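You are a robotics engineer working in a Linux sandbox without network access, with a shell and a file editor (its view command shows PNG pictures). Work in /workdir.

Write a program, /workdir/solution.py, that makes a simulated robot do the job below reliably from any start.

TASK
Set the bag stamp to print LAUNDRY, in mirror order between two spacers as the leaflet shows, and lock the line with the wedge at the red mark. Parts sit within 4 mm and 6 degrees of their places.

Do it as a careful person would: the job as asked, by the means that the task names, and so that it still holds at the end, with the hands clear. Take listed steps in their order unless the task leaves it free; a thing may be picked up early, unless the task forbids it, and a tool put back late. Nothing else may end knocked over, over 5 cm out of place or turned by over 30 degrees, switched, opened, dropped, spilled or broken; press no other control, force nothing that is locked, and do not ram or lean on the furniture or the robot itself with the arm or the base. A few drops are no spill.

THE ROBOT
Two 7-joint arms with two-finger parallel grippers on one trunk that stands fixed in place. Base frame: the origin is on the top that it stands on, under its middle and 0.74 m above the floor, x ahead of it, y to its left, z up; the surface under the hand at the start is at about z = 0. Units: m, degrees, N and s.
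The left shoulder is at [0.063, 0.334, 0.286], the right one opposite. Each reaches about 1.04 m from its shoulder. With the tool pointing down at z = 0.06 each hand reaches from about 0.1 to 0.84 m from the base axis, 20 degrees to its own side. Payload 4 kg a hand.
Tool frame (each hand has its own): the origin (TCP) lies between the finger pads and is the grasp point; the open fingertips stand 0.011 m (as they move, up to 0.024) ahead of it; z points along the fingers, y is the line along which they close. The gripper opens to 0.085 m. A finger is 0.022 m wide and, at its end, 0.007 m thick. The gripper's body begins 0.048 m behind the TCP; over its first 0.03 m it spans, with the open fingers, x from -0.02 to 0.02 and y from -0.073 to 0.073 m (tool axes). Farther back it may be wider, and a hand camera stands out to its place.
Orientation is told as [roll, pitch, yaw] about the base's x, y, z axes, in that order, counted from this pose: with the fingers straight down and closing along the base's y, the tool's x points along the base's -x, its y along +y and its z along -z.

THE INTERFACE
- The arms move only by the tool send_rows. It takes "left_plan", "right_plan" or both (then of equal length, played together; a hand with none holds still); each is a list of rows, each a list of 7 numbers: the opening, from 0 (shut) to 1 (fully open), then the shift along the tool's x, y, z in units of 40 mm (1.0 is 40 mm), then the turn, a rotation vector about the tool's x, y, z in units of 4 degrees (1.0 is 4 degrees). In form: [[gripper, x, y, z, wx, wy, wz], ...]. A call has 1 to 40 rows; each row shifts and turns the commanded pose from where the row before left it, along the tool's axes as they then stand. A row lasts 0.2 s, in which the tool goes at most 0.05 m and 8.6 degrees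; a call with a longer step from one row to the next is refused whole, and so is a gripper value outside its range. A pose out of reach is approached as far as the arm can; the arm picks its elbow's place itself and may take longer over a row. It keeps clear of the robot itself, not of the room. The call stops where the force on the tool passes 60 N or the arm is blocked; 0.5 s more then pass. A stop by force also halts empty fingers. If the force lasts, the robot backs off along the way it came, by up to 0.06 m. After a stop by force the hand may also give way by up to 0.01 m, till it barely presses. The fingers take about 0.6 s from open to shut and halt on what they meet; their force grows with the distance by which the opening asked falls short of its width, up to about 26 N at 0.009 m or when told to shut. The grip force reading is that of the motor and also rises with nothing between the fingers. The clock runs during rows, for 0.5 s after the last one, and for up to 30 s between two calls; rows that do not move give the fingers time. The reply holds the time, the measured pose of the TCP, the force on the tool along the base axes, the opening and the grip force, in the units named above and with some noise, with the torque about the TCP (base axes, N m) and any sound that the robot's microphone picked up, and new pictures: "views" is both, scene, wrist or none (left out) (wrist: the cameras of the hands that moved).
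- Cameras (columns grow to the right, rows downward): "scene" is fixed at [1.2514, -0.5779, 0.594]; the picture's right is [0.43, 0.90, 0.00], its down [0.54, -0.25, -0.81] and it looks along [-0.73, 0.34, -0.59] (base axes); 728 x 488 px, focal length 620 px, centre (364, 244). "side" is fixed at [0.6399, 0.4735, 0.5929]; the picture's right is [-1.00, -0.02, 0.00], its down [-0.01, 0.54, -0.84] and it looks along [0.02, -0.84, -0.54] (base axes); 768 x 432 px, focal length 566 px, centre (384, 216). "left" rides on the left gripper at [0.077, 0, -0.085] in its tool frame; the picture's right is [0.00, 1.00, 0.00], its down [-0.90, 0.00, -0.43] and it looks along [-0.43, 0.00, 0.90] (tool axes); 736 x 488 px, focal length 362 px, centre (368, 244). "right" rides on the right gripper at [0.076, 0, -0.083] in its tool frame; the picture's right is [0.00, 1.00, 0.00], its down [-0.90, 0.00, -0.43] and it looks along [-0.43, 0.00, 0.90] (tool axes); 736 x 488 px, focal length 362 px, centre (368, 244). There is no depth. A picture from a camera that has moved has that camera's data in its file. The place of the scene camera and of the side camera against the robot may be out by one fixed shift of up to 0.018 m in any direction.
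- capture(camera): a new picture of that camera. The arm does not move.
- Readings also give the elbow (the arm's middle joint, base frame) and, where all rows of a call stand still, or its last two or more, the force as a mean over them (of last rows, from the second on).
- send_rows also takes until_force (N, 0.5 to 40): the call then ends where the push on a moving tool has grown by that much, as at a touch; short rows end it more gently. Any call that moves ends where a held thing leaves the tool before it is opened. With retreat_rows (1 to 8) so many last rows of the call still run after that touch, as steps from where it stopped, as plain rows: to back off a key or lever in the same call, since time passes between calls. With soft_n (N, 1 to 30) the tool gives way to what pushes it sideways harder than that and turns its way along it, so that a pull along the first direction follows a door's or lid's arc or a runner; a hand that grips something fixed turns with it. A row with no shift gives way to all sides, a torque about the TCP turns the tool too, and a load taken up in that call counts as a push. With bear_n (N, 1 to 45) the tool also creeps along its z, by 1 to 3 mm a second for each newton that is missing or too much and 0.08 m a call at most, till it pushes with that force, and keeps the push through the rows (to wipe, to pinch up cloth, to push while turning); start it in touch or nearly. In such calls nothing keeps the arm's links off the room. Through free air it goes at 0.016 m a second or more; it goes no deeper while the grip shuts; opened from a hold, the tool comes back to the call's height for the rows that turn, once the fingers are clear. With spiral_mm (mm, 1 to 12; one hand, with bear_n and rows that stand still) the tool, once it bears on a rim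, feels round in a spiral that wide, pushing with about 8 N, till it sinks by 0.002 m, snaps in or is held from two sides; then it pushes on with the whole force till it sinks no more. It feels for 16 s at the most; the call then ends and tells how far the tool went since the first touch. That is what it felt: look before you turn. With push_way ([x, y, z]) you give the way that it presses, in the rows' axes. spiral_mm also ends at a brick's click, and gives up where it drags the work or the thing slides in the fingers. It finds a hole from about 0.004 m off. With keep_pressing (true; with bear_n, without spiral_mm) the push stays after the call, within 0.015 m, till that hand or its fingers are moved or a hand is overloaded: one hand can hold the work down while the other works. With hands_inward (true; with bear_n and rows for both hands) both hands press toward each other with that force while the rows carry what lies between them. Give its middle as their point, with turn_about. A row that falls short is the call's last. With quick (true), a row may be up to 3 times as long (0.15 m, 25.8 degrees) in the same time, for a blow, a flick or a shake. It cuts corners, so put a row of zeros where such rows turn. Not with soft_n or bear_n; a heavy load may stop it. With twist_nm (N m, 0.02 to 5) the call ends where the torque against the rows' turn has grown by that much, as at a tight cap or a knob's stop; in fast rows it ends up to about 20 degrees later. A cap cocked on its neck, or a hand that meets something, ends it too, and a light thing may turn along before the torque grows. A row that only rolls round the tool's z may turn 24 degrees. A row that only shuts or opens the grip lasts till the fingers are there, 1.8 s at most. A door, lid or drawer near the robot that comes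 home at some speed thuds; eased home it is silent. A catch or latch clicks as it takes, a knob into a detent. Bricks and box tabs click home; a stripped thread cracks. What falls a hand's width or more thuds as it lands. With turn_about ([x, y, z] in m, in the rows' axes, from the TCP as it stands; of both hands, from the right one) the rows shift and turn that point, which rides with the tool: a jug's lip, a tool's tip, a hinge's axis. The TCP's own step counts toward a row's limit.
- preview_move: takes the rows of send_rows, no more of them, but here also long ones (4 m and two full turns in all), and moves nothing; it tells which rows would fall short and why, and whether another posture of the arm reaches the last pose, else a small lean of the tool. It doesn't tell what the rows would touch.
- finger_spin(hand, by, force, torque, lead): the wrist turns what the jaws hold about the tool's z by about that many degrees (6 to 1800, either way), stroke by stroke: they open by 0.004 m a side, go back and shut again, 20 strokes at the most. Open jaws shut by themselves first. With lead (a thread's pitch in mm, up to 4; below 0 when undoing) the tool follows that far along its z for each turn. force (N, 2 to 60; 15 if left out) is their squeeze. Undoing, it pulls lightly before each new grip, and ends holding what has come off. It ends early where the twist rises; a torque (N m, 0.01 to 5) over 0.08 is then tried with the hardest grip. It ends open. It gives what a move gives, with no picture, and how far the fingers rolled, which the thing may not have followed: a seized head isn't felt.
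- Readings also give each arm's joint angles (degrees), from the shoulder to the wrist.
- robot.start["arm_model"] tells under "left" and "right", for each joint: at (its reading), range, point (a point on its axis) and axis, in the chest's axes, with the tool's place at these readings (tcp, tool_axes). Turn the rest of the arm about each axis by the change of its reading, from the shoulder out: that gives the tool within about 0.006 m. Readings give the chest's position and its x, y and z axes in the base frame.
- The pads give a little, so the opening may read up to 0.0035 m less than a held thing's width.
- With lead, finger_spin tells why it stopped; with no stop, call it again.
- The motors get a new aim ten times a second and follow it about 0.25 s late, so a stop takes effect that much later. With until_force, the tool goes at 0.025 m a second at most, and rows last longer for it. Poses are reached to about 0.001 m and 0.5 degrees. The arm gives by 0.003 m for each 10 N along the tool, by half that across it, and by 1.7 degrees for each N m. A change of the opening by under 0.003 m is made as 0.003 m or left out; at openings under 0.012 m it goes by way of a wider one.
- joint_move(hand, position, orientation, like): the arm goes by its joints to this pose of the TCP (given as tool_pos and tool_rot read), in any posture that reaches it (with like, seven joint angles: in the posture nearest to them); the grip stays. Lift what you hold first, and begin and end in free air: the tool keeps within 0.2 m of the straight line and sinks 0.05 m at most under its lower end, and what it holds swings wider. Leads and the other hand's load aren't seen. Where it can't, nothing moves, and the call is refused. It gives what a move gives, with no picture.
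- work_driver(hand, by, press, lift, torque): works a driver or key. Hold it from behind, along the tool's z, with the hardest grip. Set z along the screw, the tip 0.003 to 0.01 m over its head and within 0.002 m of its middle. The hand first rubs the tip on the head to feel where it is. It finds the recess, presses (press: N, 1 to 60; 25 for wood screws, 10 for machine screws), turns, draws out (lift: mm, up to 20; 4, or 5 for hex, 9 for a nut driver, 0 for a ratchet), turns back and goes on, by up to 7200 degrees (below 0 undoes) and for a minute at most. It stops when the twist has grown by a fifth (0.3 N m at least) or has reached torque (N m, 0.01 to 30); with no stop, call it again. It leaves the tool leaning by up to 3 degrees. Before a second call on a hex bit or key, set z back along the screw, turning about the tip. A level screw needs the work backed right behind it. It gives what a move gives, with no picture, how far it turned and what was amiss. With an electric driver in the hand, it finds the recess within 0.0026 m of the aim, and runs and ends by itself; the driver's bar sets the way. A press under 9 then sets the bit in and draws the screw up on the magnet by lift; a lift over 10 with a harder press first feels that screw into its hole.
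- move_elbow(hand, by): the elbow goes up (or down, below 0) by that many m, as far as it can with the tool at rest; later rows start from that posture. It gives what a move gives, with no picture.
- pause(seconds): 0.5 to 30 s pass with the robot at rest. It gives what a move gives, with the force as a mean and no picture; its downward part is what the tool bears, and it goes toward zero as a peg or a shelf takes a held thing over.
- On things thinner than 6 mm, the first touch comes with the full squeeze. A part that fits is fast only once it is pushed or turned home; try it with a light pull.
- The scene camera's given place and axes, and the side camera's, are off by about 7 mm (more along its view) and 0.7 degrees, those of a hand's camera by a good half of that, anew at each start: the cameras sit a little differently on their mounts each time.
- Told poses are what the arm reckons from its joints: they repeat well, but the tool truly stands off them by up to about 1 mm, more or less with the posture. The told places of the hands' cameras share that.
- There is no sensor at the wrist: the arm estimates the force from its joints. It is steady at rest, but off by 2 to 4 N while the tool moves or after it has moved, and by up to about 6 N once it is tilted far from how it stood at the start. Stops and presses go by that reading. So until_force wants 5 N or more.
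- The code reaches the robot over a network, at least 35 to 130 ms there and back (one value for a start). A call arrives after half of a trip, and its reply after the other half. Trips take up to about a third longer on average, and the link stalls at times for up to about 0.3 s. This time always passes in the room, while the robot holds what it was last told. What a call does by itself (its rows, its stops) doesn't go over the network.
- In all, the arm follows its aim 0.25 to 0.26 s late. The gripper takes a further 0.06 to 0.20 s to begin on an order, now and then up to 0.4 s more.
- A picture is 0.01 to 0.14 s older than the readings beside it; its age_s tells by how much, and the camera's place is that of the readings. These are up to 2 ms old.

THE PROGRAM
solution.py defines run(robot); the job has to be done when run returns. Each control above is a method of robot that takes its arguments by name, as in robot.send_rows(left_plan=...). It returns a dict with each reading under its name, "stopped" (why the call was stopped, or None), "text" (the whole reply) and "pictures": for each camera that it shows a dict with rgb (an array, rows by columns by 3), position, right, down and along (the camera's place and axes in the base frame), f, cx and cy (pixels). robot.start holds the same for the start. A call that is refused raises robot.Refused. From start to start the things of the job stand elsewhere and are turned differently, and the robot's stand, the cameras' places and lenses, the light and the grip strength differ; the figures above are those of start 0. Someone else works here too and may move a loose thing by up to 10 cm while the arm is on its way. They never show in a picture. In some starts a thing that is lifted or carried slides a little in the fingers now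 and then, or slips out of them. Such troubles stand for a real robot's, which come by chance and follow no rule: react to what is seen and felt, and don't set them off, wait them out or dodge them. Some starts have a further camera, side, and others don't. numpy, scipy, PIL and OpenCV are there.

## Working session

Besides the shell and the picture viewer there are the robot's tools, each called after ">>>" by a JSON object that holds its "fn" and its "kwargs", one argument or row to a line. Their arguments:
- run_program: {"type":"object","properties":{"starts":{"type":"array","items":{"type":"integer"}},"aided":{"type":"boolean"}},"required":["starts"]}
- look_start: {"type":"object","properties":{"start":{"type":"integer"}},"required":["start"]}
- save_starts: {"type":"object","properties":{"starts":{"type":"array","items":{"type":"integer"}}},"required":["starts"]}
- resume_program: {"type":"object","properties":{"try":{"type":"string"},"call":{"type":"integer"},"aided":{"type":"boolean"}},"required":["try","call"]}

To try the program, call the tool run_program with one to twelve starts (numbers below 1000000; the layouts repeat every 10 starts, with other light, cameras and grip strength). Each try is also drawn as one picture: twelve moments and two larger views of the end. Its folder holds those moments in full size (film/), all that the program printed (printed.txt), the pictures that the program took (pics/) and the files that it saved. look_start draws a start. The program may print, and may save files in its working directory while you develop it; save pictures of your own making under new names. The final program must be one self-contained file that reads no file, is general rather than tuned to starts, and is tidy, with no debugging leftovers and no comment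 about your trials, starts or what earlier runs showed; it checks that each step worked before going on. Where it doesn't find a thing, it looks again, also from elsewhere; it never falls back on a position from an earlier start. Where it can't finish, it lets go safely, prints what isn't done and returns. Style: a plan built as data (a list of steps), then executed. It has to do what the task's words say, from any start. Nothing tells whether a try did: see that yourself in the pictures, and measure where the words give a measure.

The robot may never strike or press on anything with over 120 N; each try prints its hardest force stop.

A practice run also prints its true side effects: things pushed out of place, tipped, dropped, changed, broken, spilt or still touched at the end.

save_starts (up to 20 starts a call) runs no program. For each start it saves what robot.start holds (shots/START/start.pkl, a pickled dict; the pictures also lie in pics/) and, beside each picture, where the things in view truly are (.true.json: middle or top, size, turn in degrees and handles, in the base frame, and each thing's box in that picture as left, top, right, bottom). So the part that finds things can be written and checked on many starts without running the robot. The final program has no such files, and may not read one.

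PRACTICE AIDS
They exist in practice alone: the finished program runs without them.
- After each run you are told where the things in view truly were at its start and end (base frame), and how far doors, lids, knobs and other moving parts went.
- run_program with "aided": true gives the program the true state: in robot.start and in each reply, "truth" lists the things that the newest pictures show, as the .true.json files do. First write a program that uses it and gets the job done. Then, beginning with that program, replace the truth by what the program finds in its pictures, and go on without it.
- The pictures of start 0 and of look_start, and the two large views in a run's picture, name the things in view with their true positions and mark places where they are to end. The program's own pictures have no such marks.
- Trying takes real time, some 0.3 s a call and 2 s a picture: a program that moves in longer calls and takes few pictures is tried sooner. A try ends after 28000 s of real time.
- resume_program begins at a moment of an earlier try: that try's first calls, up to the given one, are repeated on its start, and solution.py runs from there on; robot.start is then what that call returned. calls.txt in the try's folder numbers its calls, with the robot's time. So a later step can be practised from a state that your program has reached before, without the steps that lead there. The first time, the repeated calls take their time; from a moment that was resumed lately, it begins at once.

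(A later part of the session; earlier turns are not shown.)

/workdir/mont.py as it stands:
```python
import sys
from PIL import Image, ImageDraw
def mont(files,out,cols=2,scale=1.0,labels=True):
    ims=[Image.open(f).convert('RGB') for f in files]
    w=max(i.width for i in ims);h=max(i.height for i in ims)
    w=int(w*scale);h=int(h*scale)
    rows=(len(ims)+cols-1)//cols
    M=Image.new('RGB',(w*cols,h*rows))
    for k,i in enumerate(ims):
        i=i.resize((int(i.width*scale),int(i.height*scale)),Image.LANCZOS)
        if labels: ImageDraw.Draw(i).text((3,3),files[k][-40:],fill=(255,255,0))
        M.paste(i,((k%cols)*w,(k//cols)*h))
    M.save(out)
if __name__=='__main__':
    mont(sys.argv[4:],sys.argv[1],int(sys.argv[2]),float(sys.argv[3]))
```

View /workdir/v/a.png

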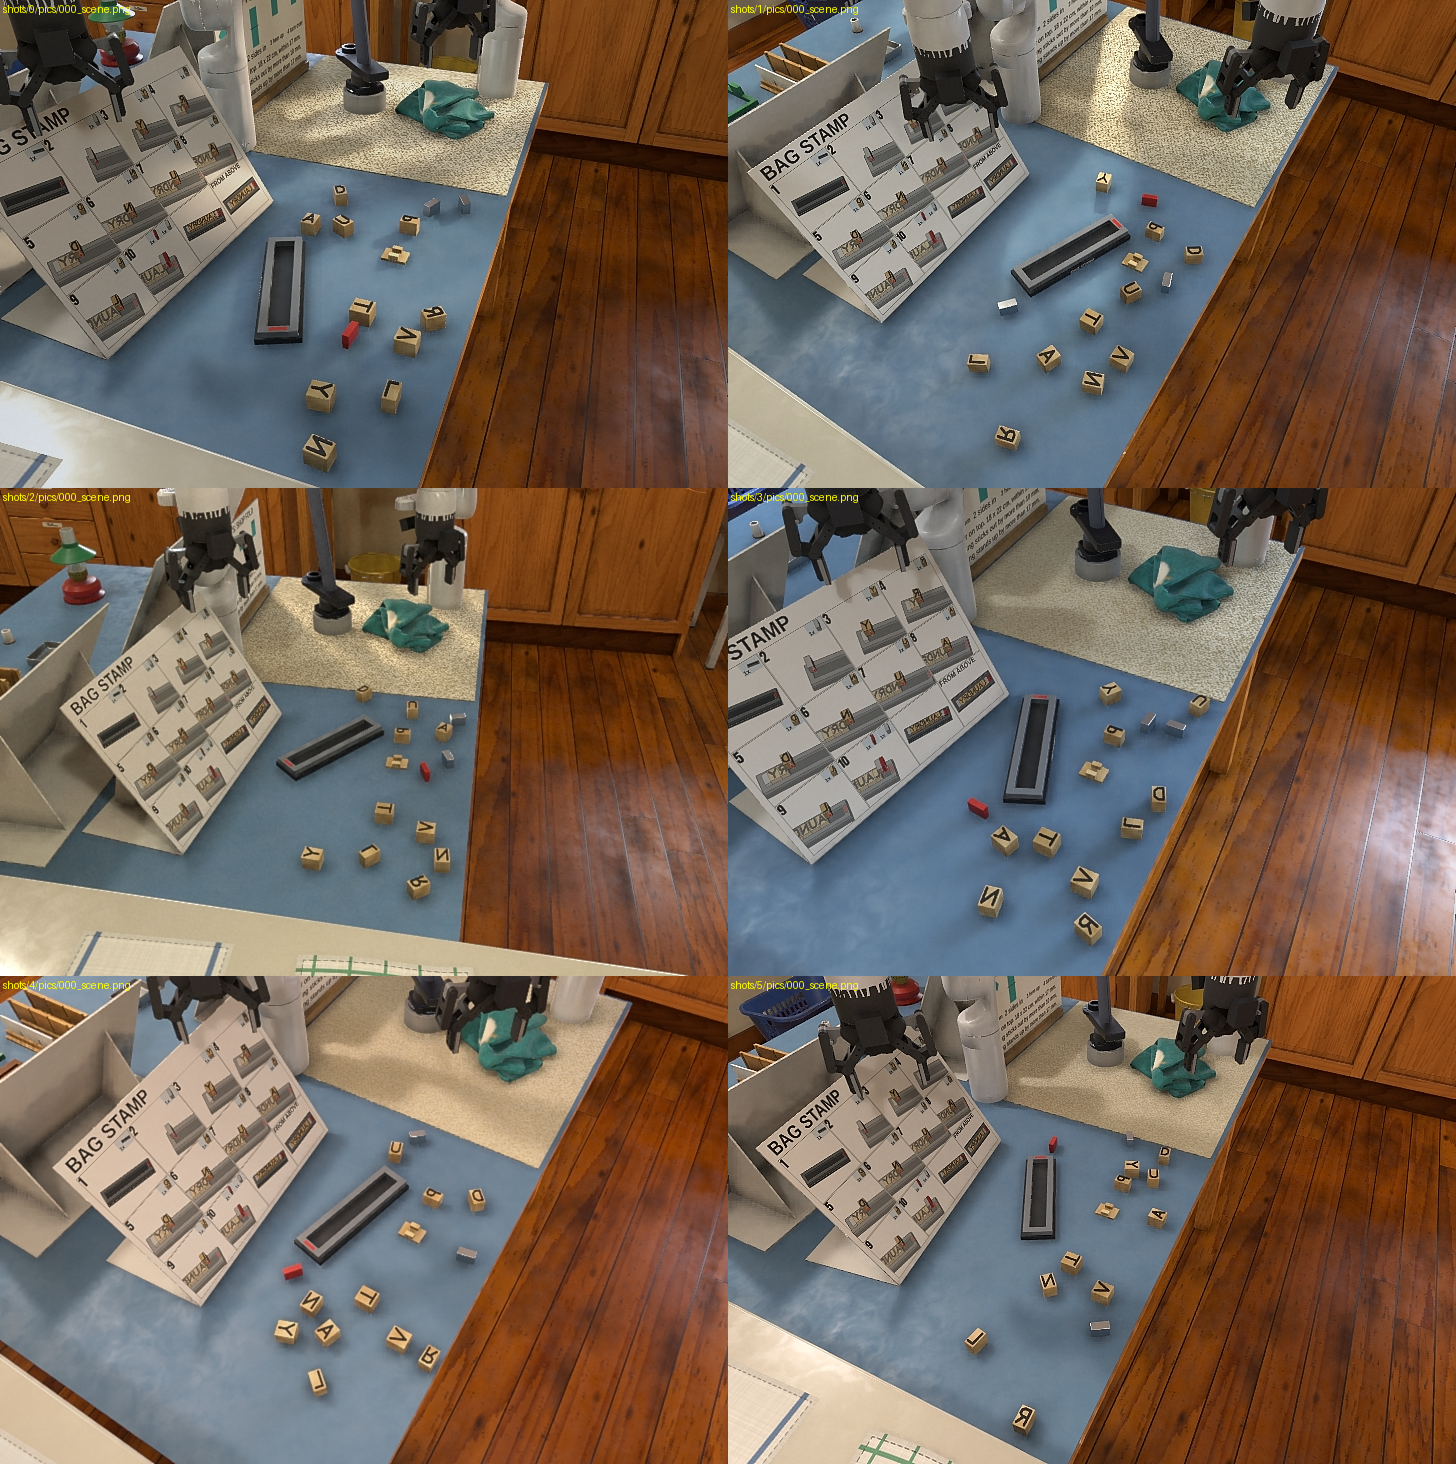

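View /workdir/v/b.png

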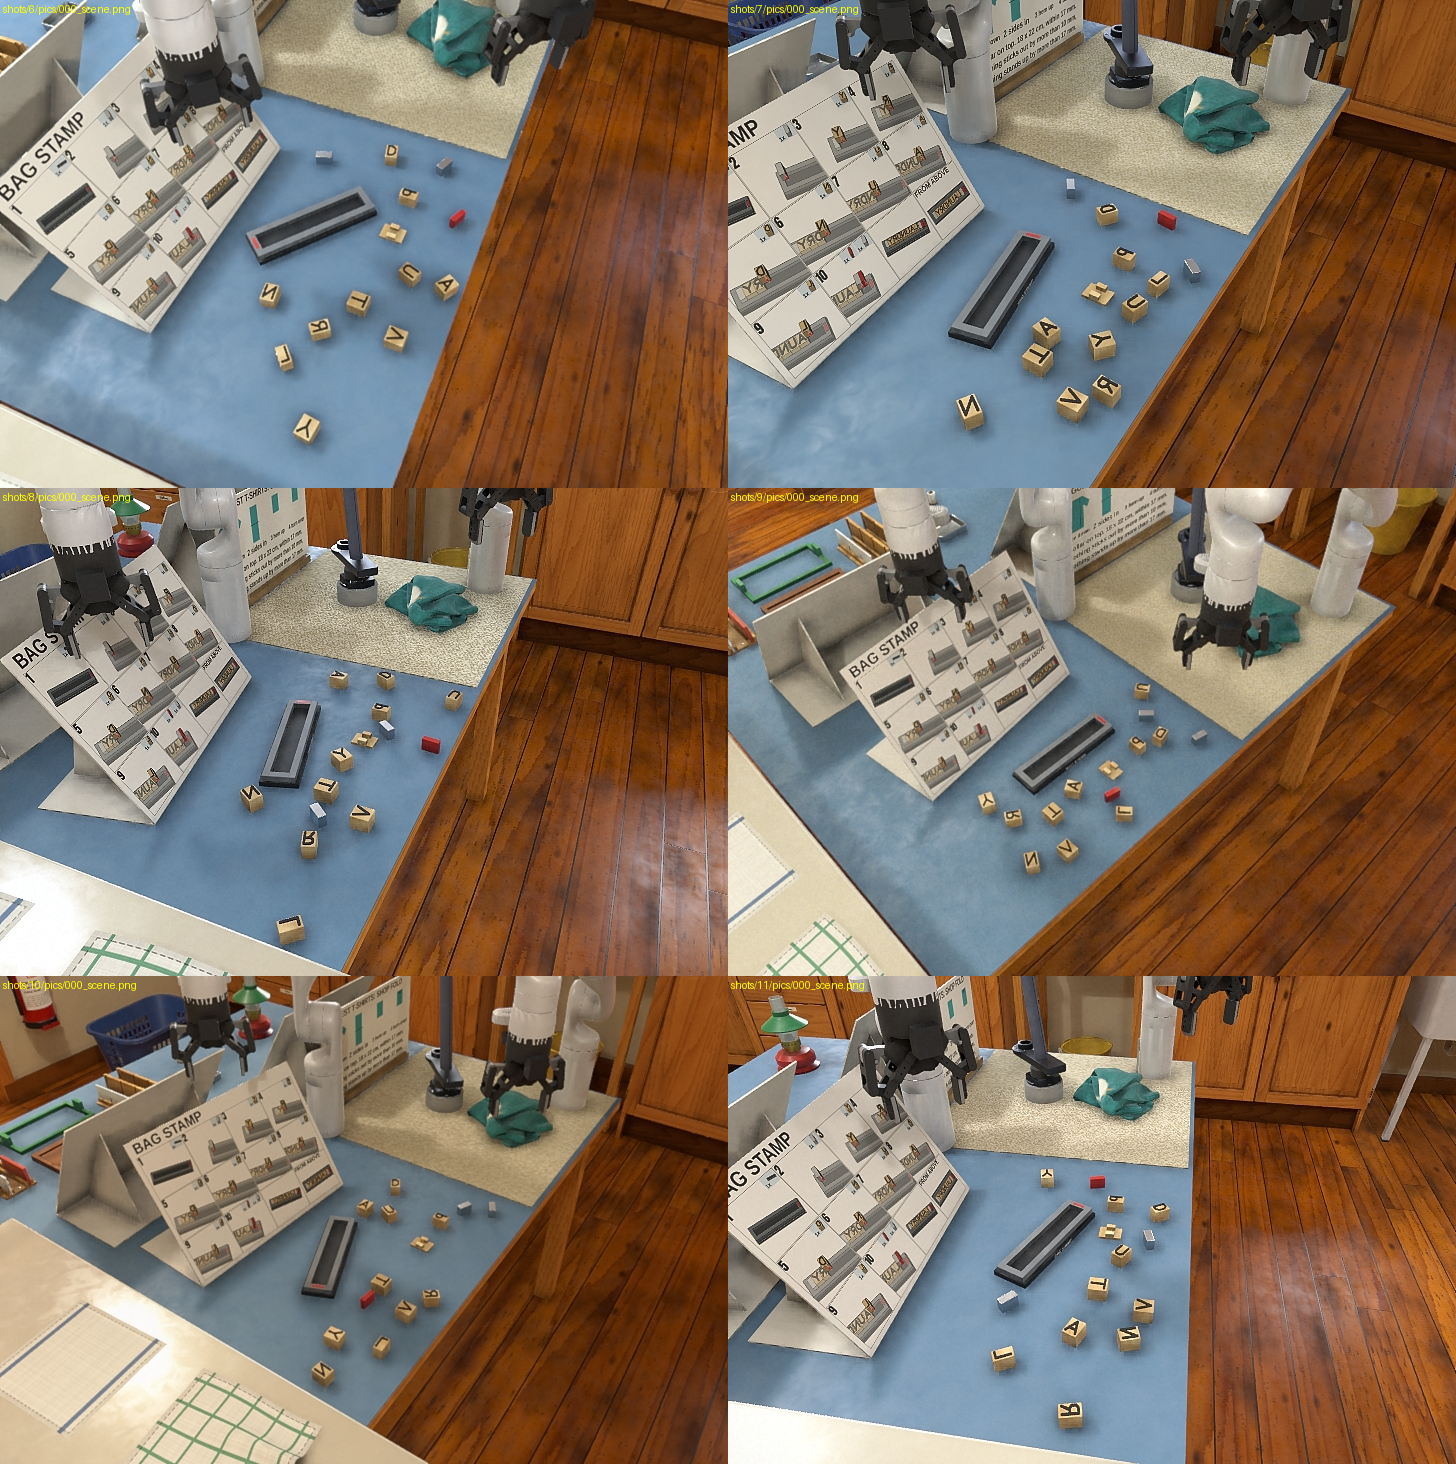

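```bash
cd /workdir; cat > lst.py <<'E'
import json,glob,pickle,numpy as np
for s in range(20):
    d=pickle.load(open(f'shots/{s}/start.pkl','rb'))
    T={}
    for f in glob.glob(f'shots/{s}/pics/*.true.json'):
        for t in json.load(open(f))['things']:
            T[(t['name'],tuple(t['centre']))]=t
    print('== start',s,list(d['pictures']),'L',d['left_tool_pos'],d['left_tool_rot'],'R',d['right_tool_pos'],d['right_tool_rot'],'chest',d['chest position'], 'f',[p['f'] for p in d['pictures'].values()])
    if s<11:
      for k in sorted(T):
        t=T[k]
        if 'shirt' in t['name']: continue
        print('   ',t['name'],t['centre'],t.get('size') if s==0 else '',t.get('yaw'),'r=%.2f'%np.hypot(*t['centre'][:2]))
E
python3 lst.py
```

```text
== start 0 ['scene', 'right', 'left', 'side'] L [0.3759, -0.0164, 0.2418] [0.0, 0.0, 0.0] R [0.4542, -0.5996, 0.277] [0.0, 0.0, -0.1] chest [-0.0, -0.0002, 0.2858] f [619.7, 361.9, 361.9, 566.0]
    leaflet [0.218, -0.743, 0.133] [0.42, 0.193, 0.265] -45.0 r=0.77
    leaflet [0.378, -0.549, 0.133] [0.42, 0.193, 0.265] 131.0 r=0.67
    letter a block [0.423, -0.297, 0.014] [0.024, 0.03, 0.027] 45.0 r=0.52
    letter d block [0.359, -0.216, 0.014] [0.021, 0.03, 0.027] -103.0 r=0.42
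    letter l block [0.807, -0.342, 0.014] [0.018, 0.03, 0.027] -131.0 r=0.88
    letter n block [0.843, -0.449, 0.014] [0.023, 0.03, 0.027] 130.0 r=0.96
    letter p block [0.496, -0.149, 0.014] [0.019, 0.03, 0.027] 135.0 r=0.52
    letter r block [0.71, -0.228, 0.014] [0.02, 0.03, 0.027] -7.0 r=0.75
    letter t block [0.657, -0.31, 0.014] [0.027, 0.03, 0.027] -45.0 r=0.73
    letter u block [0.451, -0.25, 0.014] [0.022, 0.03, 0.027] 107.0 r=0.52
    letter y block [0.77, -0.418, 0.014] [0.025, 0.03, 0.027] -40.0 r=0.88
    locking wedge [0.69, -0.344, 0.012] [0.01, 0.03, 0.024] -141.0 r=0.77
    spacer block [0.462, -0.087, 0.011] [0.014, 0.03, 0.022] 20.0 r=0.47
    spacer block [0.477, -0.029, 0.011] [0.014, 0.03, 0.022] 73.0 r=0.48
    stamp chase [0.55, -0.392, 0.011] [0.222, 0.064, 0.021] -22.0 r=0.68
== start 1 ['scene', 'right', 'left', 'side'] L [0.5421, -0.0313, 0.309] [0.0, 0.0, -0.1] R [0.4299, -0.4563, 0.2606] [0.0, 0.0, 0.0] chest [-0.0001, -0.0001, 0.2858] f [550.6, 361.9, 361.9, 593.5]
    leaflet [0.218, -0.743, 0.133]  -45.0 r=0.77
    leaflet [0.354, -0.564, 0.133]  135.0 r=0.67
    letter a block [0.707, -0.391, 0.014]  24.0 r=0.81
    letter d block [0.565, -0.099, 0.014]  168.0 r=0.57
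    letter l block [0.688, -0.497, 0.014]  -16.0 r=0.85
    letter n block [0.763, -0.334, 0.014]  -26.0 r=0.83
    letter p block [0.496, -0.149, 0.014]  135.0 r=0.52
    letter r block [0.815, -0.471, 0.014]  -31.0 r=0.94
    letter t block [0.657, -0.31, 0.014]  -45.0 r=0.73
    letter u block [0.617, -0.232, 0.014]  16.0 r=0.66
    letter v block [0.734, -0.281, 0.014]  135.0 r=0.79
    letter y block [0.345, -0.208, 0.014]  -121.0 r=0.40
    locking wedge [0.415, -0.133, 0.012]  153.0 r=0.44
    spacer block [0.595, -0.439, 0.011]  4.0 r=0.74
    spacer block [0.611, -0.165, 0.011]  62.0 r=0.63
    stamp chase [0.505, -0.309, 0.011]  113.0 r=0.59
== start 2 ['scene', 'right', 'left', 'side'] L [0.3765, 0.008, 0.2535] [0.0, 0.0, 0.1] R [0.3827, -0.4475, 0.3487] [0.0, -0.1, 0.1] chest [0.0001, -0.0, 0.2858] f [670.4, 361.9, 361.9, 593.5]
    leaflet [0.219, -0.743, 0.133]  -45.0 r=0.77
    leaflet [0.333, -0.527, 0.133]  129.0 r=0.62
    letter a block [0.534, -0.074, 0.014]  26.0 r=0.54
    letter d block [0.324, -0.125, 0.014]  -172.0 r=0.35
    letter l block [0.723, -0.388, 0.014]  -179.0 r=0.82
    letter n block [0.797, -0.299, 0.014]  -127.0 r=0.85
    letter p block [0.496, -0.149, 0.014]  135.0 r=0.52
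    letter r block [0.819, -0.364, 0.014]  173.0 r=0.90
    letter u block [0.434, -0.076, 0.014]  -126.0 r=0.44
    letter y block [0.676, -0.466, 0.014]  132.0 r=0.82
    locking wedge [0.609, -0.183, 0.012]  70.0 r=0.64
    spacer block [0.516, -0.021, 0.011]  -26.0 r=0.52
    spacer block [0.603, -0.122, 0.011]  -109.0 r=0.62
    stamp chase [0.438, -0.28, 0.011]  -84.0 r=0.52
== start 3 ['scene', 'right', 'left', 'side'] L [0.5431, 0.0211, 0.3406] [0.1, 0.1, 0.0] R [0.3975, -0.4557, 0.3276] [-0.1, -0.1, 0.0] chest [-0.0001, -0.0001, 0.2858] f [630.9, 361.9, 361.9, 593.5]
    leaflet [0.218, -0.743, 0.133]  -45.0 r=0.77
    leaflet [0.378, -0.51, 0.133]  126.0 r=0.63
    letter a block [0.635, -0.365, 0.014]  -60.0 r=0.73
    letter d block [0.638, -0.133, 0.014]  68.0 r=0.65
    letter l block [0.674, -0.19, 0.014]  -28.0 r=0.70
    letter n block [0.72, -0.405, 0.014]  57.0 r=0.83
    letter p block [0.496, -0.149, 0.014]  135.0 r=0.52
    letter r block [0.798, -0.299, 0.014]  117.0 r=0.85
    letter t block [0.657, -0.31, 0.014]  -45.0 r=0.73
    letter u block [0.477, 0.013, 0.014]  -150.0 r=0.48
    letter y block [0.399, -0.119, 0.014]  -169.0 r=0.42
    locking wedge [0.567, -0.388, 0.012]  128.0 r=0.69
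    spacer block [0.485, -0.085, 0.011]  -140.0 r=0.49
    spacer block [0.513, -0.048, 0.011]  134.0 r=0.52
    stamp chase [0.469, -0.278, 0.011]  157.0 r=0.55
== start 4 ['scene', 'right', 'left', 'side'] L [0.4522, -0.0843, 0.3059] [0.0, 0.0, 0.1] R [0.3713, -0.4393, 0.3343] [0.0, 0.0, 0.0] chest [0.0001, -0.0, 0.2858] f [569.4, 361.9, 361.9, 593.5]
    leaflet [0.219, -0.743, 0.133]  -45.0 r=0.77
    leaflet [0.376, -0.5, 0.133]  139.0 r=0.63
    letter a block [0.697, -0.382, 0.014]  26.0 r=0.79
    letter d block [0.519, -0.077, 0.014]  86.0 r=0.52
    letter l block [0.767, -0.412, 0.014]  96.0 r=0.87
    letter n block [0.643, -0.395, 0.014]  45.0 r=0.75
    letter p block [0.496, -0.149, 0.014]  135.0 r=0.52
    letter r block [0.773, -0.247, 0.014]  -138.0 r=0.81
    letter t block [0.657, -0.31, 0.014]  -45.0 r=0.73
    letter u block [0.376, -0.182, 0.014]  63.0 r=0.42
    letter y block [0.679, -0.441, 0.014]  -25.0 r=0.81
    locking wedge [0.579, -0.413, 0.012]  7.0 r=0.71
    spacer block [0.349, -0.131, 0.011]  -4.0 r=0.37
    spacer block [0.621, -0.132, 0.011]  -34.0 r=0.63
    stamp chase [0.487, -0.29, 0.011]  -58.0 r=0.57
== start 5 ['scene', 'right', 'left', 'side'] L [0.5431, -0.0157, 0.2856] [0.0, 0.0, 0.1] R [0.4791, -0.5203, 0.3138] [0.1, 0.0, 0.1] chest [-0.0, -0.0, 0.2859] f [521.5, 361.9, 361.9, 593.5]
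    leaflet [0.219, -0.743, 0.133]  -45.0 r=0.77
    leaflet [0.371, -0.55, 0.133]  143.0 r=0.66
    letter a block [0.608, -0.124, 0.014]  134.0 r=0.62
    letter d block [0.445, -0.033, 0.014]  -125.0 r=0.45
    letter l block [0.754, -0.497, 0.014]  35.0 r=0.90
    letter n block [0.688, -0.362, 0.014]  88.0 r=0.78
    letter p block [0.496, -0.149, 0.014]  135.0 r=0.52
    letter r block [0.899, -0.458, 0.014]  47.0 r=1.01
    letter t block [0.657, -0.31, 0.014]  -45.0 r=0.73
    letter u block [0.502, -0.084, 0.014]  68.0 r=0.51
    letter v block [0.734, -0.281, 0.014]  135.0 r=0.79
    letter y block [0.46, -0.114, 0.014]  -23.0 r=0.47
    locking wedge [0.326, -0.245, 0.012]  55.0 r=0.41
    spacer block [0.363, -0.08, 0.011]  73.0 r=0.37
    spacer block [0.796, -0.309, 0.011]  -13.0 r=0.85
    stamp chase [0.467, -0.316, 0.011]  163.0 r=0.56
== start 6 ['scene', 'right', 'left', 'side'] L [0.5434, -0.0096, 0.2911] [0.0, 0.0, 0.0] R [0.4462, -0.4394, 0.2519] [-0.1, 0.1, 0.1] chest [-0.0001, -0.0001, 0.2859] f [582.3, 361.9, 361.9, 593.5]
    leaflet [0.218, -0.743, 0.133]  -45.0 r=0.77
    leaflet [0.364, -0.538, 0.133]  134.0 r=0.65
    letter a block [0.684, -0.17, 0.014]  12.0 r=0.70
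    letter d block [0.392, -0.136, 0.014]  -121.0 r=0.41
    letter l block [0.698, -0.446, 0.014]  89.0 r=0.83
    letter n block [0.591, -0.434, 0.014]  -127.0 r=0.73
    letter p block [0.496, -0.149, 0.014]  135.0 r=0.52
    letter r block [0.676, -0.382, 0.014]  -6.0 r=0.78
    letter t block [0.657, -0.31, 0.014]  -45.0 r=0.73
    letter u block [0.64, -0.214, 0.014]  -64.0 r=0.67
    letter v block [0.734, -0.281, 0.014]  135.0 r=0.79
    letter y block [0.811, -0.45, 0.014]  -140.0 r=0.93
    locking wedge [0.569, -0.091, 0.012]  20.0 r=0.58
    spacer block [0.349, -0.254, 0.011]  154.0 r=0.43
    spacer block [0.453, -0.057, 0.011]  23.0 r=0.46
    stamp chase [0.481, -0.325, 0.011]  -84.0 r=0.58
== start 7 ['scene', 'right', 'left', 'side'] L [0.5434, 0.0132, 0.3276] [0.0, 0.0, 0.0] R [0.4167, -0.4181, 0.2909] [0.0, 0.0, 0.1] chest [0.0, 0.0001, 0.2858] f [668.9, 361.9, 361.9, 593.5]
    leaflet [0.219, -0.743, 0.133]  -45.0 r=0.77
    leaflet [0.404, -0.548, 0.133]  139.0 r=0.68
    letter a block [0.615, -0.291, 0.014]  123.0 r=0.68
    letter d block [0.385, -0.147, 0.014]  11.0 r=0.41
    letter l block [0.559, -0.115, 0.014]  33.0 r=0.57
    letter n block [0.716, -0.403, 0.014]  104.0 r=0.82
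    letter p block [0.496, -0.149, 0.014]  135.0 r=0.52
    letter r block [0.724, -0.236, 0.014]  132.0 r=0.76
    letter t block [0.657, -0.31, 0.014]  -45.0 r=0.73
    letter u block [0.597, -0.162, 0.014]  29.0 r=0.62
    letter v block [0.734, -0.281, 0.014]  135.0 r=0.79
    letter y block [0.652, -0.223, 0.014]  -176.0 r=0.69
    locking wedge [0.42, -0.056, 0.012]  126.0 r=0.42
    spacer block [0.3, -0.189, 0.011]  79.0 r=0.35
    spacer block [0.541, -0.057, 0.011]  94.0 r=0.54
    stamp chase [0.505, -0.331, 0.011]  146.0 r=0.60
== start 8 ['scene', 'right', 'left', 'side'] L [0.5427, 0.0301, 0.3322] [0.0, 0.0, 0.0] R [0.5032, -0.5593, 0.2435] [0.0, 0.0, 0.1] chest [0.0, -0.0, 0.2857] f [614.5, 361.9, 361.9, 593.5]
    leaflet [0.219, -0.743, 0.133]  -45.0 r=0.77
    leaflet [0.392, -0.529, 0.133]  147.0 r=0.66
    letter a block [0.361, -0.181, 0.014]  -48.0 r=0.40
    letter d block [0.396, -0.097, 0.014]  -69.0 r=0.41
    letter l block [0.878, -0.432, 0.014]  177.0 r=0.98
    letter n block [0.63, -0.42, 0.014]  -75.0 r=0.76
    letter p block [0.496, -0.149, 0.014]  135.0 r=0.52
    letter r block [0.753, -0.368, 0.014]  -114.0 r=0.84
    letter t block [0.657, -0.31, 0.014]  -45.0 r=0.73
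    letter u block [0.51, -0.007, 0.014]  -143.0 r=0.51
    letter v block [0.734, -0.281, 0.014]  135.0 r=0.79
    letter y block [0.595, -0.261, 0.014]  103.0 r=0.65
    locking wedge [0.615, -0.109, 0.012]  -50.0 r=0.62
    spacer block [0.546, -0.16, 0.011]  -82.0 r=0.57
    spacer block [0.701, -0.338, 0.011]  97.0 r=0.78
    stamp chase [0.509, -0.321, 0.011]  152.0 r=0.60
== start 9 ['scene', 'right', 'left', 'side'] L [0.5427, -0.0309, 0.2944] [-0.1, 0.0, 0.1] R [0.4682, -0.5018, 0.3324] [-0.1, -0.2, 0.2] chest [-0.0001, -0.0001, 0.2857] f [670.4, 361.9, 361.9, 537.0]
    leaflet [0.219, -0.743, 0.133]  -45.0 r=0.77
    leaflet [0.395, -0.493, 0.133]  143.0 r=0.63
    letter a block [0.601, -0.274, 0.014]  166.0 r=0.66
    letter d block [0.473, -0.102, 0.014]  58.0 r=0.48
    letter l block [0.656, -0.179, 0.014]  -3.0 r=0.68
    letter n block [0.757, -0.343, 0.014]  -76.0 r=0.83
    letter p block [0.496, -0.149, 0.014]  135.0 r=0.52
    letter r block [0.666, -0.383, 0.014]  -167.0 r=0.77
    letter t block [0.657, -0.31, 0.014]  -45.0 r=0.73
    letter u block [0.347, -0.134, 0.014]  -11.0 r=0.37
    letter v block [0.734, -0.281, 0.014]  135.0 r=0.79
    letter y block [0.632, -0.435, 0.014]  -67.0 r=0.77
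    locking wedge [0.614, -0.2, 0.012]  32.0 r=0.65
    spacer block [0.416, -0.128, 0.011]  0.0 r=0.44
    spacer block [0.475, -0.023, 0.011]  33.0 r=0.48
    stamp chase [0.506, -0.294, 0.011]  135.0 r=0.59
== start 10 ['scene', 'right', 'left', 'side'] L [0.5423, -0.0348, 0.2994] [0.0, 0.0, 0.0] R [0.3884, -0.5645, 0.3492] [-0.1, -0.1, 0.0] chest [0.0001, 0.0001, 0.2857] f [670.4, 361.9, 361.9, 593.5]
    leaflet [0.219, -0.743, 0.133]  -45.0 r=0.77
    leaflet [0.378, -0.549, 0.133]  131.0 r=0.67
    letter a block [0.423, -0.297, 0.014]  45.0 r=0.52
    letter d block [0.359, -0.216, 0.014]  -103.0 r=0.42
    letter l block [0.807, -0.341, 0.014]  -131.0 r=0.88
    letter n block [0.844, -0.448, 0.014]  130.0 r=0.96
    letter p block [0.496, -0.149, 0.014]  135.0 r=0.52
    letter r block [0.71, -0.228, 0.014]  -7.0 r=0.75
    letter t block [0.657, -0.31, 0.014]  -45.0 r=0.73
    letter u block [0.451, -0.25, 0.014]  107.0 r=0.52
    letter v block [0.734, -0.281, 0.014]  135.0 r=0.79
    letter y block [0.771, -0.417, 0.014]  -40.0 r=0.88
    locking wedge [0.69, -0.343, 0.012]  -141.0 r=0.77
    spacer block [0.462, -0.086, 0.011]  20.0 r=0.47
    spacer block [0.477, -0.029, 0.011]  73.0 r=0.48
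    stamp chase [0.551, -0.391, 0.011]  -22.0 r=0.68
== start 11 ['scene', 'right', 'left', 'side'] L [0.5433, -0.0079, 0.343] [0.0, 0.0, 0.1] R [0.4624, -0.4581, 0.2978] [0.0, -0.1, 0.0] chest [0.0001, 0.0001, 0.2859] f [545.5, 361.9, 361.9, 593.5]
== start 12 ['scene', 'right', 'left', 'side'] L [0.5149, 0.4679, 0.2791] [0.0, 0.0, 0.0] R [0.443, -0.4811, 0.3402] [0.0, -0.1, 0.0] chest [0.0, 0.0, 0.286] f [670.4, 361.9, 361.9, 566.6]
== start 13 ['scene', 'right', 'left', 'side'] L [0.3759, 0.0178, 0.2596] [0.0, 0.0, 0.0] R [0.4841, -0.3987, 0.2546] [-0.1, 0.0, 0.1] chest [-0.0, 0.0001, 0.2857] f [647.9, 361.9, 361.9, 593.5]
== start 14 ['scene', 'right', 'left', 'side'] L [0.5432, -0.0137, 0.3325] [0.0, 0.0, 0.0] R [0.4241, -0.6216, 0.3022] [0.0, 0.0, 0.0] chest [0.0001, 0.0001, 0.2856] f [637.1, 361.9, 361.9, 593.5]
== start 15 ['scene', 'right', 'left', 'side'] L [0.3766, -0.0149, 0.2623] [0.0, -0.1, 0.1] R [0.4872, -0.5391, 0.3058] [0.0, -0.1, 0.0] chest [0.0001, -0.0001, 0.2859] f [514.1, 361.9, 361.9, 593.5]
== start 16 ['scene', 'right', 'left', 'side'] L [0.5432, 0.0145, 0.3486] [0.0, 0.0, 0.0] R [0.2246, -0.7656, 0.2986] [0.0, 0.0, -0.1] chest [-0.0001, 0.0002, 0.2858] f [565.4, 361.9, 361.9, 593.5]
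== start 17 ['scene', 'right', 'left', 'side'] L [0.5434, -0.0034, 0.3245] [0.0, 0.0, 0.1] R [0.4603, -0.4258, 0.3232] [0.0, -0.1, 0.1] chest [0.0, -0.0002, 0.2858] f [670.4, 361.9, 361.9, 495.4]
== start 18 ['scene', 'right', 'left', 'side'] L [0.3754, -0.0236, 0.269] [0.0, 0.1, 0.1] R [0.4997, -0.504, 0.2811] [-0.1, -0.1, 0.1] chest [-0.0001, 0.0, 0.2857] f [670.4, 361.9, 361.9, 593.5]
== start 19 ['scene', 'right', 'left', 'side'] L [0.4585, 0.0343, 0.252] [0.0, 0.0, 0.0] R [0.4279, -0.3885, 0.2505] [0.0, 0.0, 0.0] chest [0.0001, -0.0, 0.2858] f [654.7, 361.9, 361.9, 593.5]
```

```bash
cd /workdir; python3 -c "
from PIL import Image
a=Image.open('shots/7/pics/000_scene.png').crop((0,50,280,400)).resize((980,1225),Image.LANCZOS); a.save('v/a.png')
"; python3 mont.py v/b.png 2 1 shots/{1,2,3,7,9,4}/pics/000_right.png
```

```text
(no output)
```

View /workdir/v/a.png

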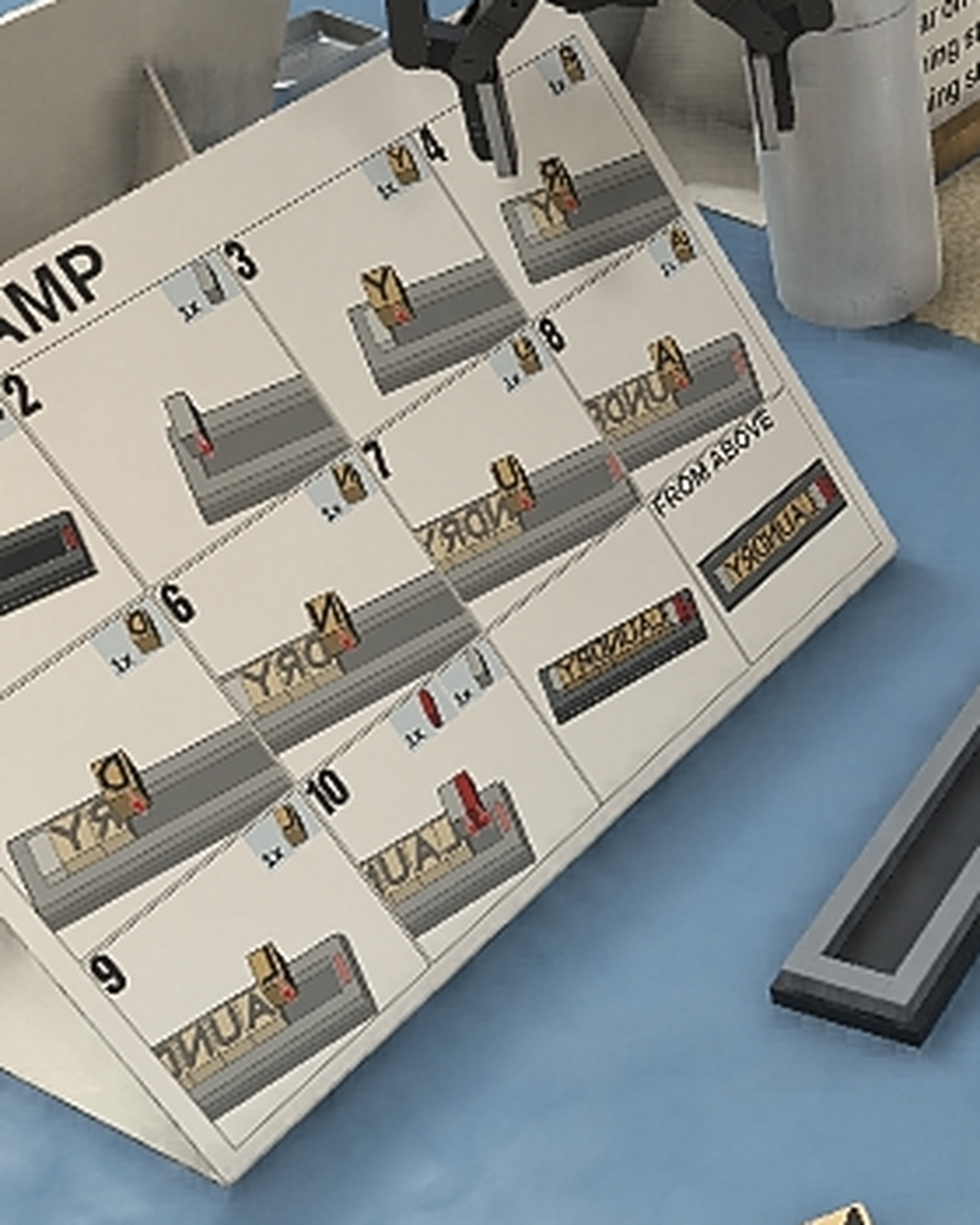

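View /workdir/v/b.png

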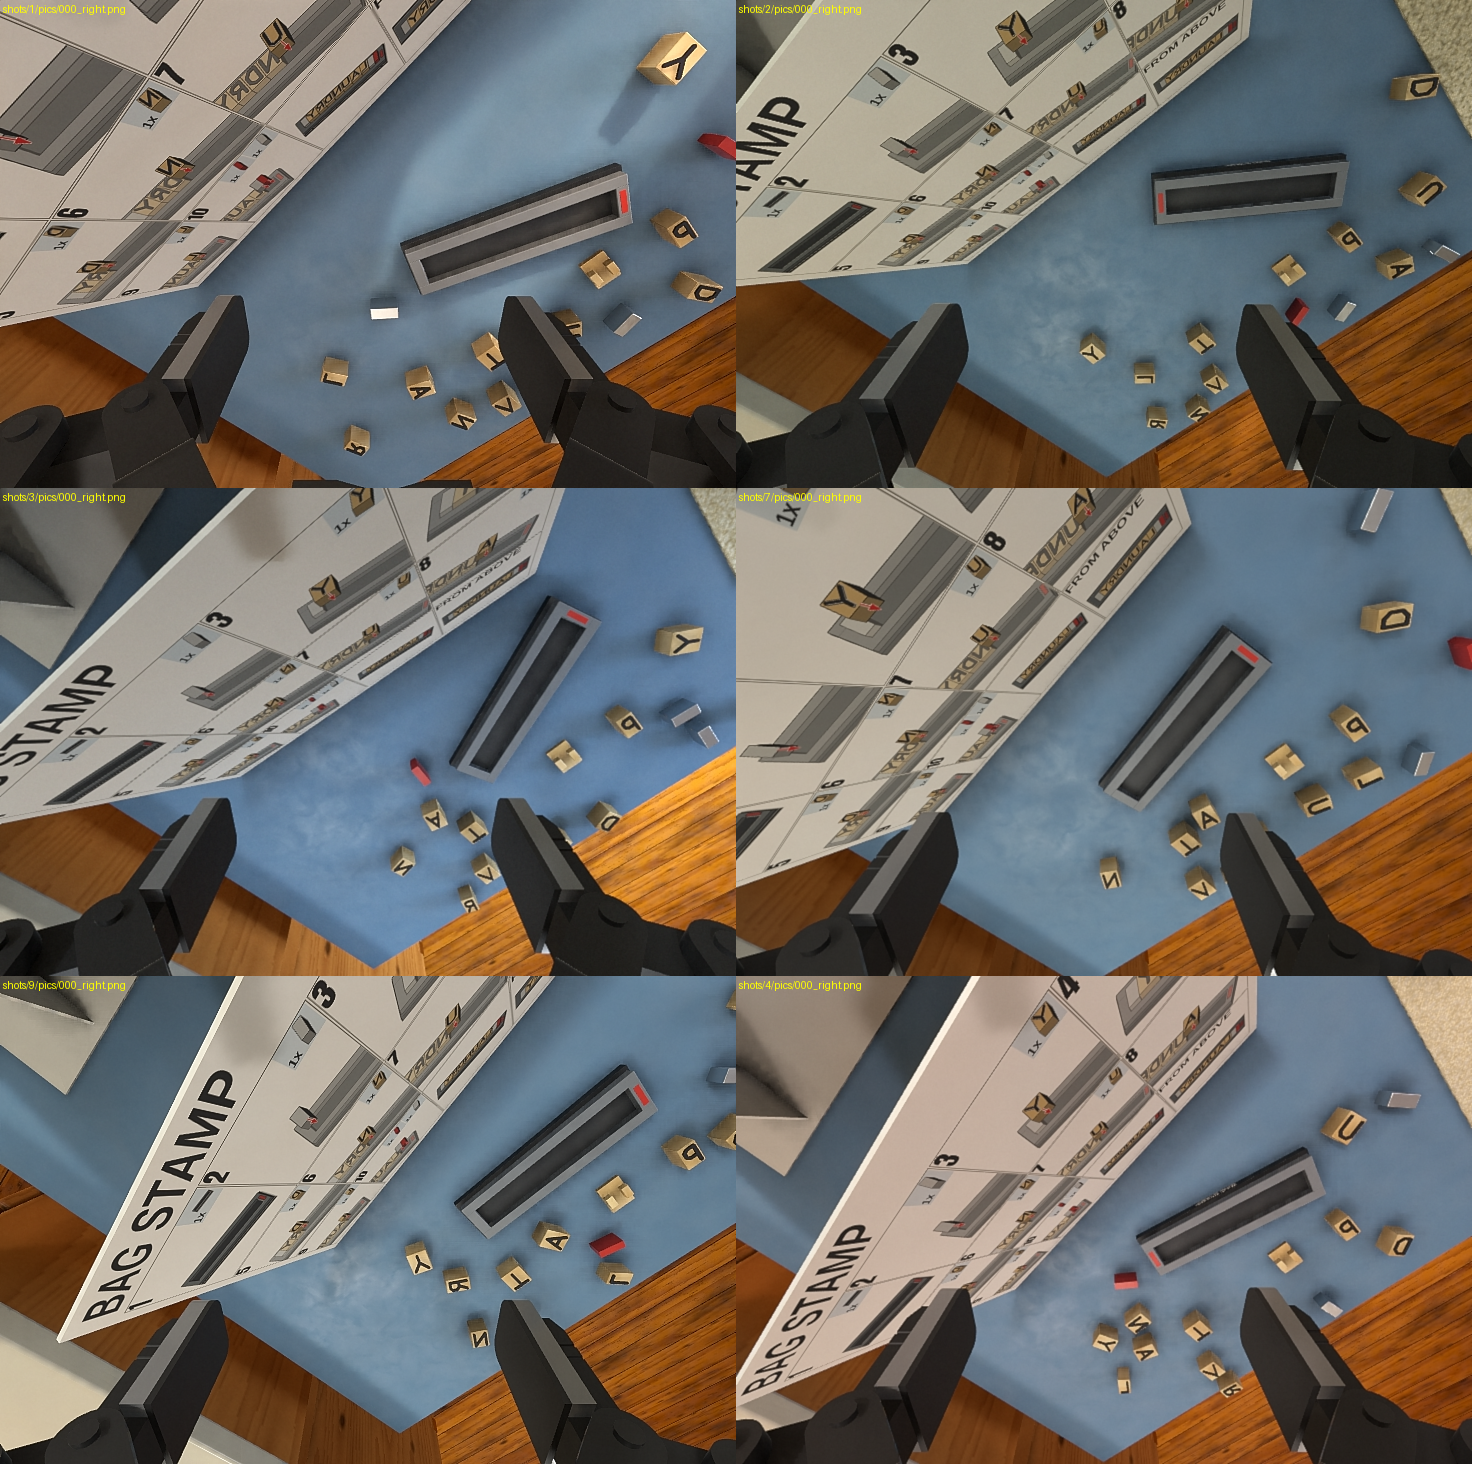

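```bash
cd /workdir; cat > xlib.py <<'E'
import numpy as np, pickle
from scipy.spatial.transform import Rotation as Rot
R0=np.diag([-1.,1,-1])
def rpy(r): return Rot.from_euler('xyz',r,degrees=True).as_matrix()@R0
def Rz(a): return Rot.from_euler('z',a,degrees=True).as_matrix()
def down(yaw,lean=0): return Rz(yaw)@Rot.from_euler('y',-lean,degrees=True).as_matrix()@R0
LOG=[]
class Arm:
    def __init__(s,robot,side):
        s.robot=robot;s.side=side;s.take(robot.start);s.p=s.mp.copy();s.R=s.mR.copy();s.g=1.;s.yaw=0.
    def take(s,r):
        s.r=r;s.mp=np.array(r[s.side+'_tool_pos']);s.mR=rpy(r[s.side+'_tool_rot'])
    def rows(s,poses,g):
        rows=[];p=s.p;R=s.R
        for q,Q in poses:
            n=int(np.ceil(max(np.linalg.norm(q-p)/s.v,np.degrees(Rot.from_matrix(R.T@Q).magnitude())/8.,1)))
            w=Rot.from_matrix(R.T@Q).as_rotvec()/n;d=(q-p)/n
            for i in range(n):
                rows.append([g]+list(R.T@d/.04)+list(np.degrees(w)/4))
                R=R@Rot.from_rotvec(w).as_matrix()
            p=q
        return [[float(x) for x in r] for r in rows],p,R
    v=.04
    def go(s,p,yaw=None,lean=0,g=None,v=.04,still=0,**kw):
        s.v=v
        if g is not None:s.g=g
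        if yaw is None:yaw=s.yaw
        p=np.array(p,float)
        n=int(abs(yaw-s.yaw)//90)+1
        poses=[(s.p+(p-s.p)*(i+1)/n,down(s.yaw+(yaw-s.yaw)*(i+1)/n,lean)) for i in range(n)]
        rows,s.p,s.R=s.rows(poses,s.g);s.yaw=yaw
        rows+=[[s.g,0,0,0,0,0,0]]*still
        while rows:
            r=s.robot.send_rows(**{s.side+'_plan':rows[:40]},**kw);rows=rows[40:]
            s.take(r)
            if r['stopped']:
                print('STOP',r['stopped']);s.p=s.mp.copy();s.R=s.mR.copy();break
        print('t',r['t'],'err',np.round((s.mp-s.p)*1000,1),np.round(np.degrees(Rot.from_matrix(s.mR@s.R.T).as_rotvec()),2),'F',r[s.side+'_contact_force'],'w',r[s.side+'_grip_width'],r[s.side+'_gripper_force'],r[s.side+'_joint angles'])
        return r
    def look(s,tag=''):
        r=s.robot.capture(camera=s.side)
        LOG.append((tag,r));print('pic',len(LOG),tag)
        return r
def save(): pickle.dump(LOG,open('log.pkl','wb'))
def things(r): 
    return r['truth']
E
cat > body.py <<'E'
def run(robot):
    print(type(robot.start['truth']), str(robot.start['truth'])[:600])
    print([m for m in dir(robot) if not m.startswith('_')])
    a=Arm(robot,'right');b=Arm(robot,'left')
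    r=b.go([.4,.3,.33]);print(r['text']);print(r.keys())
    a.go(a.p*[1,1,0]+[0,0,.33])
    a.go([.55,-.33,.30],90)
    a.go([.47,-.45,.25],225,30);r=a.look('leaf');print(r['text']);print(r.keys())
    a.go([.40,-.44,.13],225,30);a.look('leaf2')
    a.go([.50,-.53,.13],225,30);a.look('leaf3')
    a.go([.52,-.33,.2],200)
    c=np.array([.505,-.309,0]);u=np.array([np.cos(np.radians(113)),np.sin(np.radians(113)),0])
    a.go(c+[0,0,.12],113);a.look('chase')
    a.go(c+[0,0,.06]+.1*u,113);a.look('chase red')
    a.go(c+[0,0,.06]-.06*u,113);a.look('chase far')
    a.go(c+[0,0,.07]-.02*np.array([np.cos(np.radians(203)),np.sin(np.radians(203)),0]),203);a.look('chase side')
    for y in (153-90,153,153+90):
        a.go([.415,-.133,.06],y);a.look('wedge')
    for y in (64,154,244):
        a.go([.763,-.334,.07],y);a.look('N')
    a.go([.57,-.225,.06],90);a.look('thing')
    a.go([.611,-.165,.06],62);a.look('spacer')
    save()
E
cat xlib.py body.py > solution.py
```

```text
(no output)
```

>>> {"fn": "run_program", "kwargs": {
  "starts": [1],
  "aided": true
}}

```text
start 1: the program ran to its end; ended at 56 s after 34 calls; force stops 0; side effects: none; picture: runs/002_start1/film.png
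truly, at the start (base frame, m): stamp chase middle [0.505, -0.309, 0.011], turned 113.0 degrees; spacer block middle [0.611, -0.165, 0.011], turned 62.0 degrees; letter y block middle [0.345, -0.208, 0.014], turned -121.0 degrees; letter r block middle [0.815, -0.471, 0.014], turned -31.0 degrees; letter d block middle [0.565, -0.099, 0.014], turned 168.0 degrees; letter n block middle [0.763, -0.334, 0.014], turned -26.0 degrees; letter u block middle [0.617, -0.232, 0.014], turned 16.0 degrees; letter a block middle [0.707, -0.391, 0.014], turned 24.0 degrees; letter l block middle [0.688, -0.497, 0.014], turned -16.0 degrees; spacer block middle [0.595, -0.439, 0.011], turned 4.0 degrees; locking wedge middle [0.415, -0.133, 0.012], turned 153.0 degrees; leaflet middle [0.354, -0.564, 0.133], turned 135.0 degrees; letter p block middle [0.496, -0.149, 0.014], turned 135.0 degrees; letter t block middle [0.657, -0.31, 0.014], turned -45.0 degrees; leaflet middle [0.218, -0.743, 0.133], turned -45.0 degrees; letter v block middle [0.734, -0.281, 0.014], turned 135.0 degrees
truly, at the end (base frame, m): stamp chase middle [0.505, -0.309, 0.011], turned 113.0 degrees; spacer block middle [0.611, -0.165, 0.011], turned 62.0 degrees; letter y block middle [0.345, -0.208, 0.014], turned -121.0 degrees; letter r block middle [0.815, -0.471, 0.014], turned -31.0 degrees; letter d block middle [0.565, -0.099, 0.014], turned 168.0 degrees; letter n block middle [0.763, -0.334, 0.014], turned -26.0 degrees; letter u block middle [0.617, -0.232, 0.014], turned 16.0 degrees; letter a block middle [0.707, -0.391, 0.014], turned 24.0 degrees; letter l block middle [0.688, -0.497, 0.014], turned -16.0 degrees; spacer block middle [0.595, -0.439, 0.011], turned 4.0 degrees;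 locking wedge middle [0.415, -0.133, 0.012], turned 153.0 degrees; letter p block middle [0.496, -0.149, 0.014], turned 135.0 degrees; letter t block middle [0.657, -0.31, 0.014], turned -45.0 degrees; letter v block middle [0.734, -0.281, 0.014], turned 135.0 degrees; teal t-shirt middle [0.126, 0.14, 0.025], its own corners (two of the hem, then the upper outer ends) [[0.145, 0.192, 0.006], [0.127, 0.133, 0.005], [0.059, 0.161, 0.004], [0.238, 0.09, 0.005]], the middle of its top edge [0.119, 0.083, 0.005], 22% lying open
 axes', 'truth', 'pictures'])
t 4.5 err [-0.5 -0.3  0.3] [ 0.  -0.1  0.1] F [-1.5, 0.6, -1.3] w 0.0853 0.1 [29.3, 16.9, 64.8, 91.2, -15.5, 81.6, -143.1]
t 7.6 err [-0.5  0.1  0. ] [-0.1  0.1  0.1] F [-0.7, -0.3, 0.2] w 0.0853 0.1 [22.0, 27.7, 36.6, 75.8, -16.2, 81.8, -76.2]
t 12.0 err [ 0.2 -0.1  0.4] [0.18 0.18 0.15] F [-0.3, 0.1, 1.1] w 0.0853 0.0 [2.8, 33.0, 7.1, 79.5, 18.2, 88.4, 45.2]
pic 1 leaf
taken
dict_keys(['stopped', 'text', 'taken', 'truth', 'pictures'])
t 13.6 err [-0.4  0.1 -0.3] [0.05 0.19 0.1 ] F [0.3, 0.7, 1.4] w 0.0853 0.1 [4.3, 34.7, 6.6, 103.5, 19.6, 64.7, 35.0]
pic 2 leaf2
t 15.3 err [-0.1  0.2 -0.2] [0.18 0.18 0.05] F [-0.2, 1.0, 0.1] w 0.0853 0.0 [-5.4, 45.7, 7.6, 79.8, 19.9, 73.4, 47.7]
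pic 3 leaf3
t 17.4 err [-0.8  0.3  0.4] [-0.16  0.15  0.  ] F [-0.1, -0.5, -0.4] w 0.0853 0.1 [1.6, 26.1, 2.4, 93.1, -1.0, 60.9, 21.0]
t 20.3 err [-0.7 -0.4 -0.7] [ 0.22 -0.01  0.1 ] F [-1.3, -0.1, 0.4] w 0.0853 0.1 [18.6, 32.2, 23.9, 103.3, -17.2, 48.1, -53.4]
pic 4 chase
t 21.8 err [-0.7 -0.2 -0.5] [-0.   0.   0.2] F [-1.6, -0.2, 0.5] w 0.0853 0.0 [30.0, 36.3, 21.0, 111.0, -21.0, 36.4, -62.5]
pic 5 chase red
t 23.4 err [ 0.1 -0.4 -0.5] [0.28 0.12 0.2 ] F [-0.4, 0.7, 0.1] w 0.0853 0.1 [8.4, 40.5, 19.8, 101.0, -19.7, 42.1, -44.9]
pic 6 chase far
t 26.5 err [-0.5 -0.1 -0.4] [-0.11 -0.26  0.4 ] F [-0.7, 0.0, -0.1] w 0.0853 0.1 [0.7, 38.1, -4.1, 101.5, 4.1, 40.4, 16.3]
pic 7 chase side
t 30.9 err [-1.2 -0.8 -1.4] [-0.14 -0.27 -0.  ] F [0.3, 1.1, -0.1] w 0.0853 0.1 [53.6, 37.8, 35.5, 114.6, -34.5, 38.3, -112.9]
pic 8 wedge
t 34.1 err [-0.5  0.2 -1.5] [-0.05 -0.09  0.3 ] F [-1.0, -0.4, 0.3] w 0.0853 0.1 [36.4, 34.3, 10.4, 113.7, -10.7, 32.8, -45.5]
pic 9 wedge
t 37.3 err [-1.   0.2 -1. ] [-0.23 -0.22 -0.1 ] F [-0.1, 0.0, -0.3] w 0.0853 0.0 [19.0, 35.3, -14.3, 113.0, 15.5, 33.4, 19.1]
pic 10 wedge
t 43.0 err [-0.7  0.1 -1.3] [-0.  0. -0.] F [-0.4, -0.1, 0.1] w 0.0853 0.2 [6.3, 69.9, 28.7, 32.1, -27.1, 81.5, -107.3]
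pic 11 N
t 46.1 err [-0.8  1.  -1.4] [-0.22 -0.    0.1 ] F [-0.1, -0.5, -1.3] w 0.0853 0.1 [3.3, 69.2, 15.3, 31.8, -14.4, 80.1, -21.1]
pic 12 N
t 49.4 err [-0.7 -0.4 -1.4] [ 0.09 -0.27  0.2 ] F [-0.4, 0.9, -0.1] w 0.0853 0.1 [0.3, 68.7, 3.3, 32.3, -3.2, 78.7, 65.7]
pic 13 N
t 54.1 err [-1.4 -0.2 -1.7] [-0.1 -0.1 -0.2] F [0.2, -0.2, -0.3] w 0.0853 0.2 [34.1, 48.9, 38.5, 91.0, -35.8, 52.9, -73.2]
pic 14 thing
t 55.9 err [-0.5  0.9 -1.7] [ 0.04 -0.14 -0.1 ] F [-1.1, 0.9, 0.1] w 0.0853 0.1 [39.1, 56.1, 44.7, 77.9, -41.2, 62.5, -106.4]
pic 15 spacer
```

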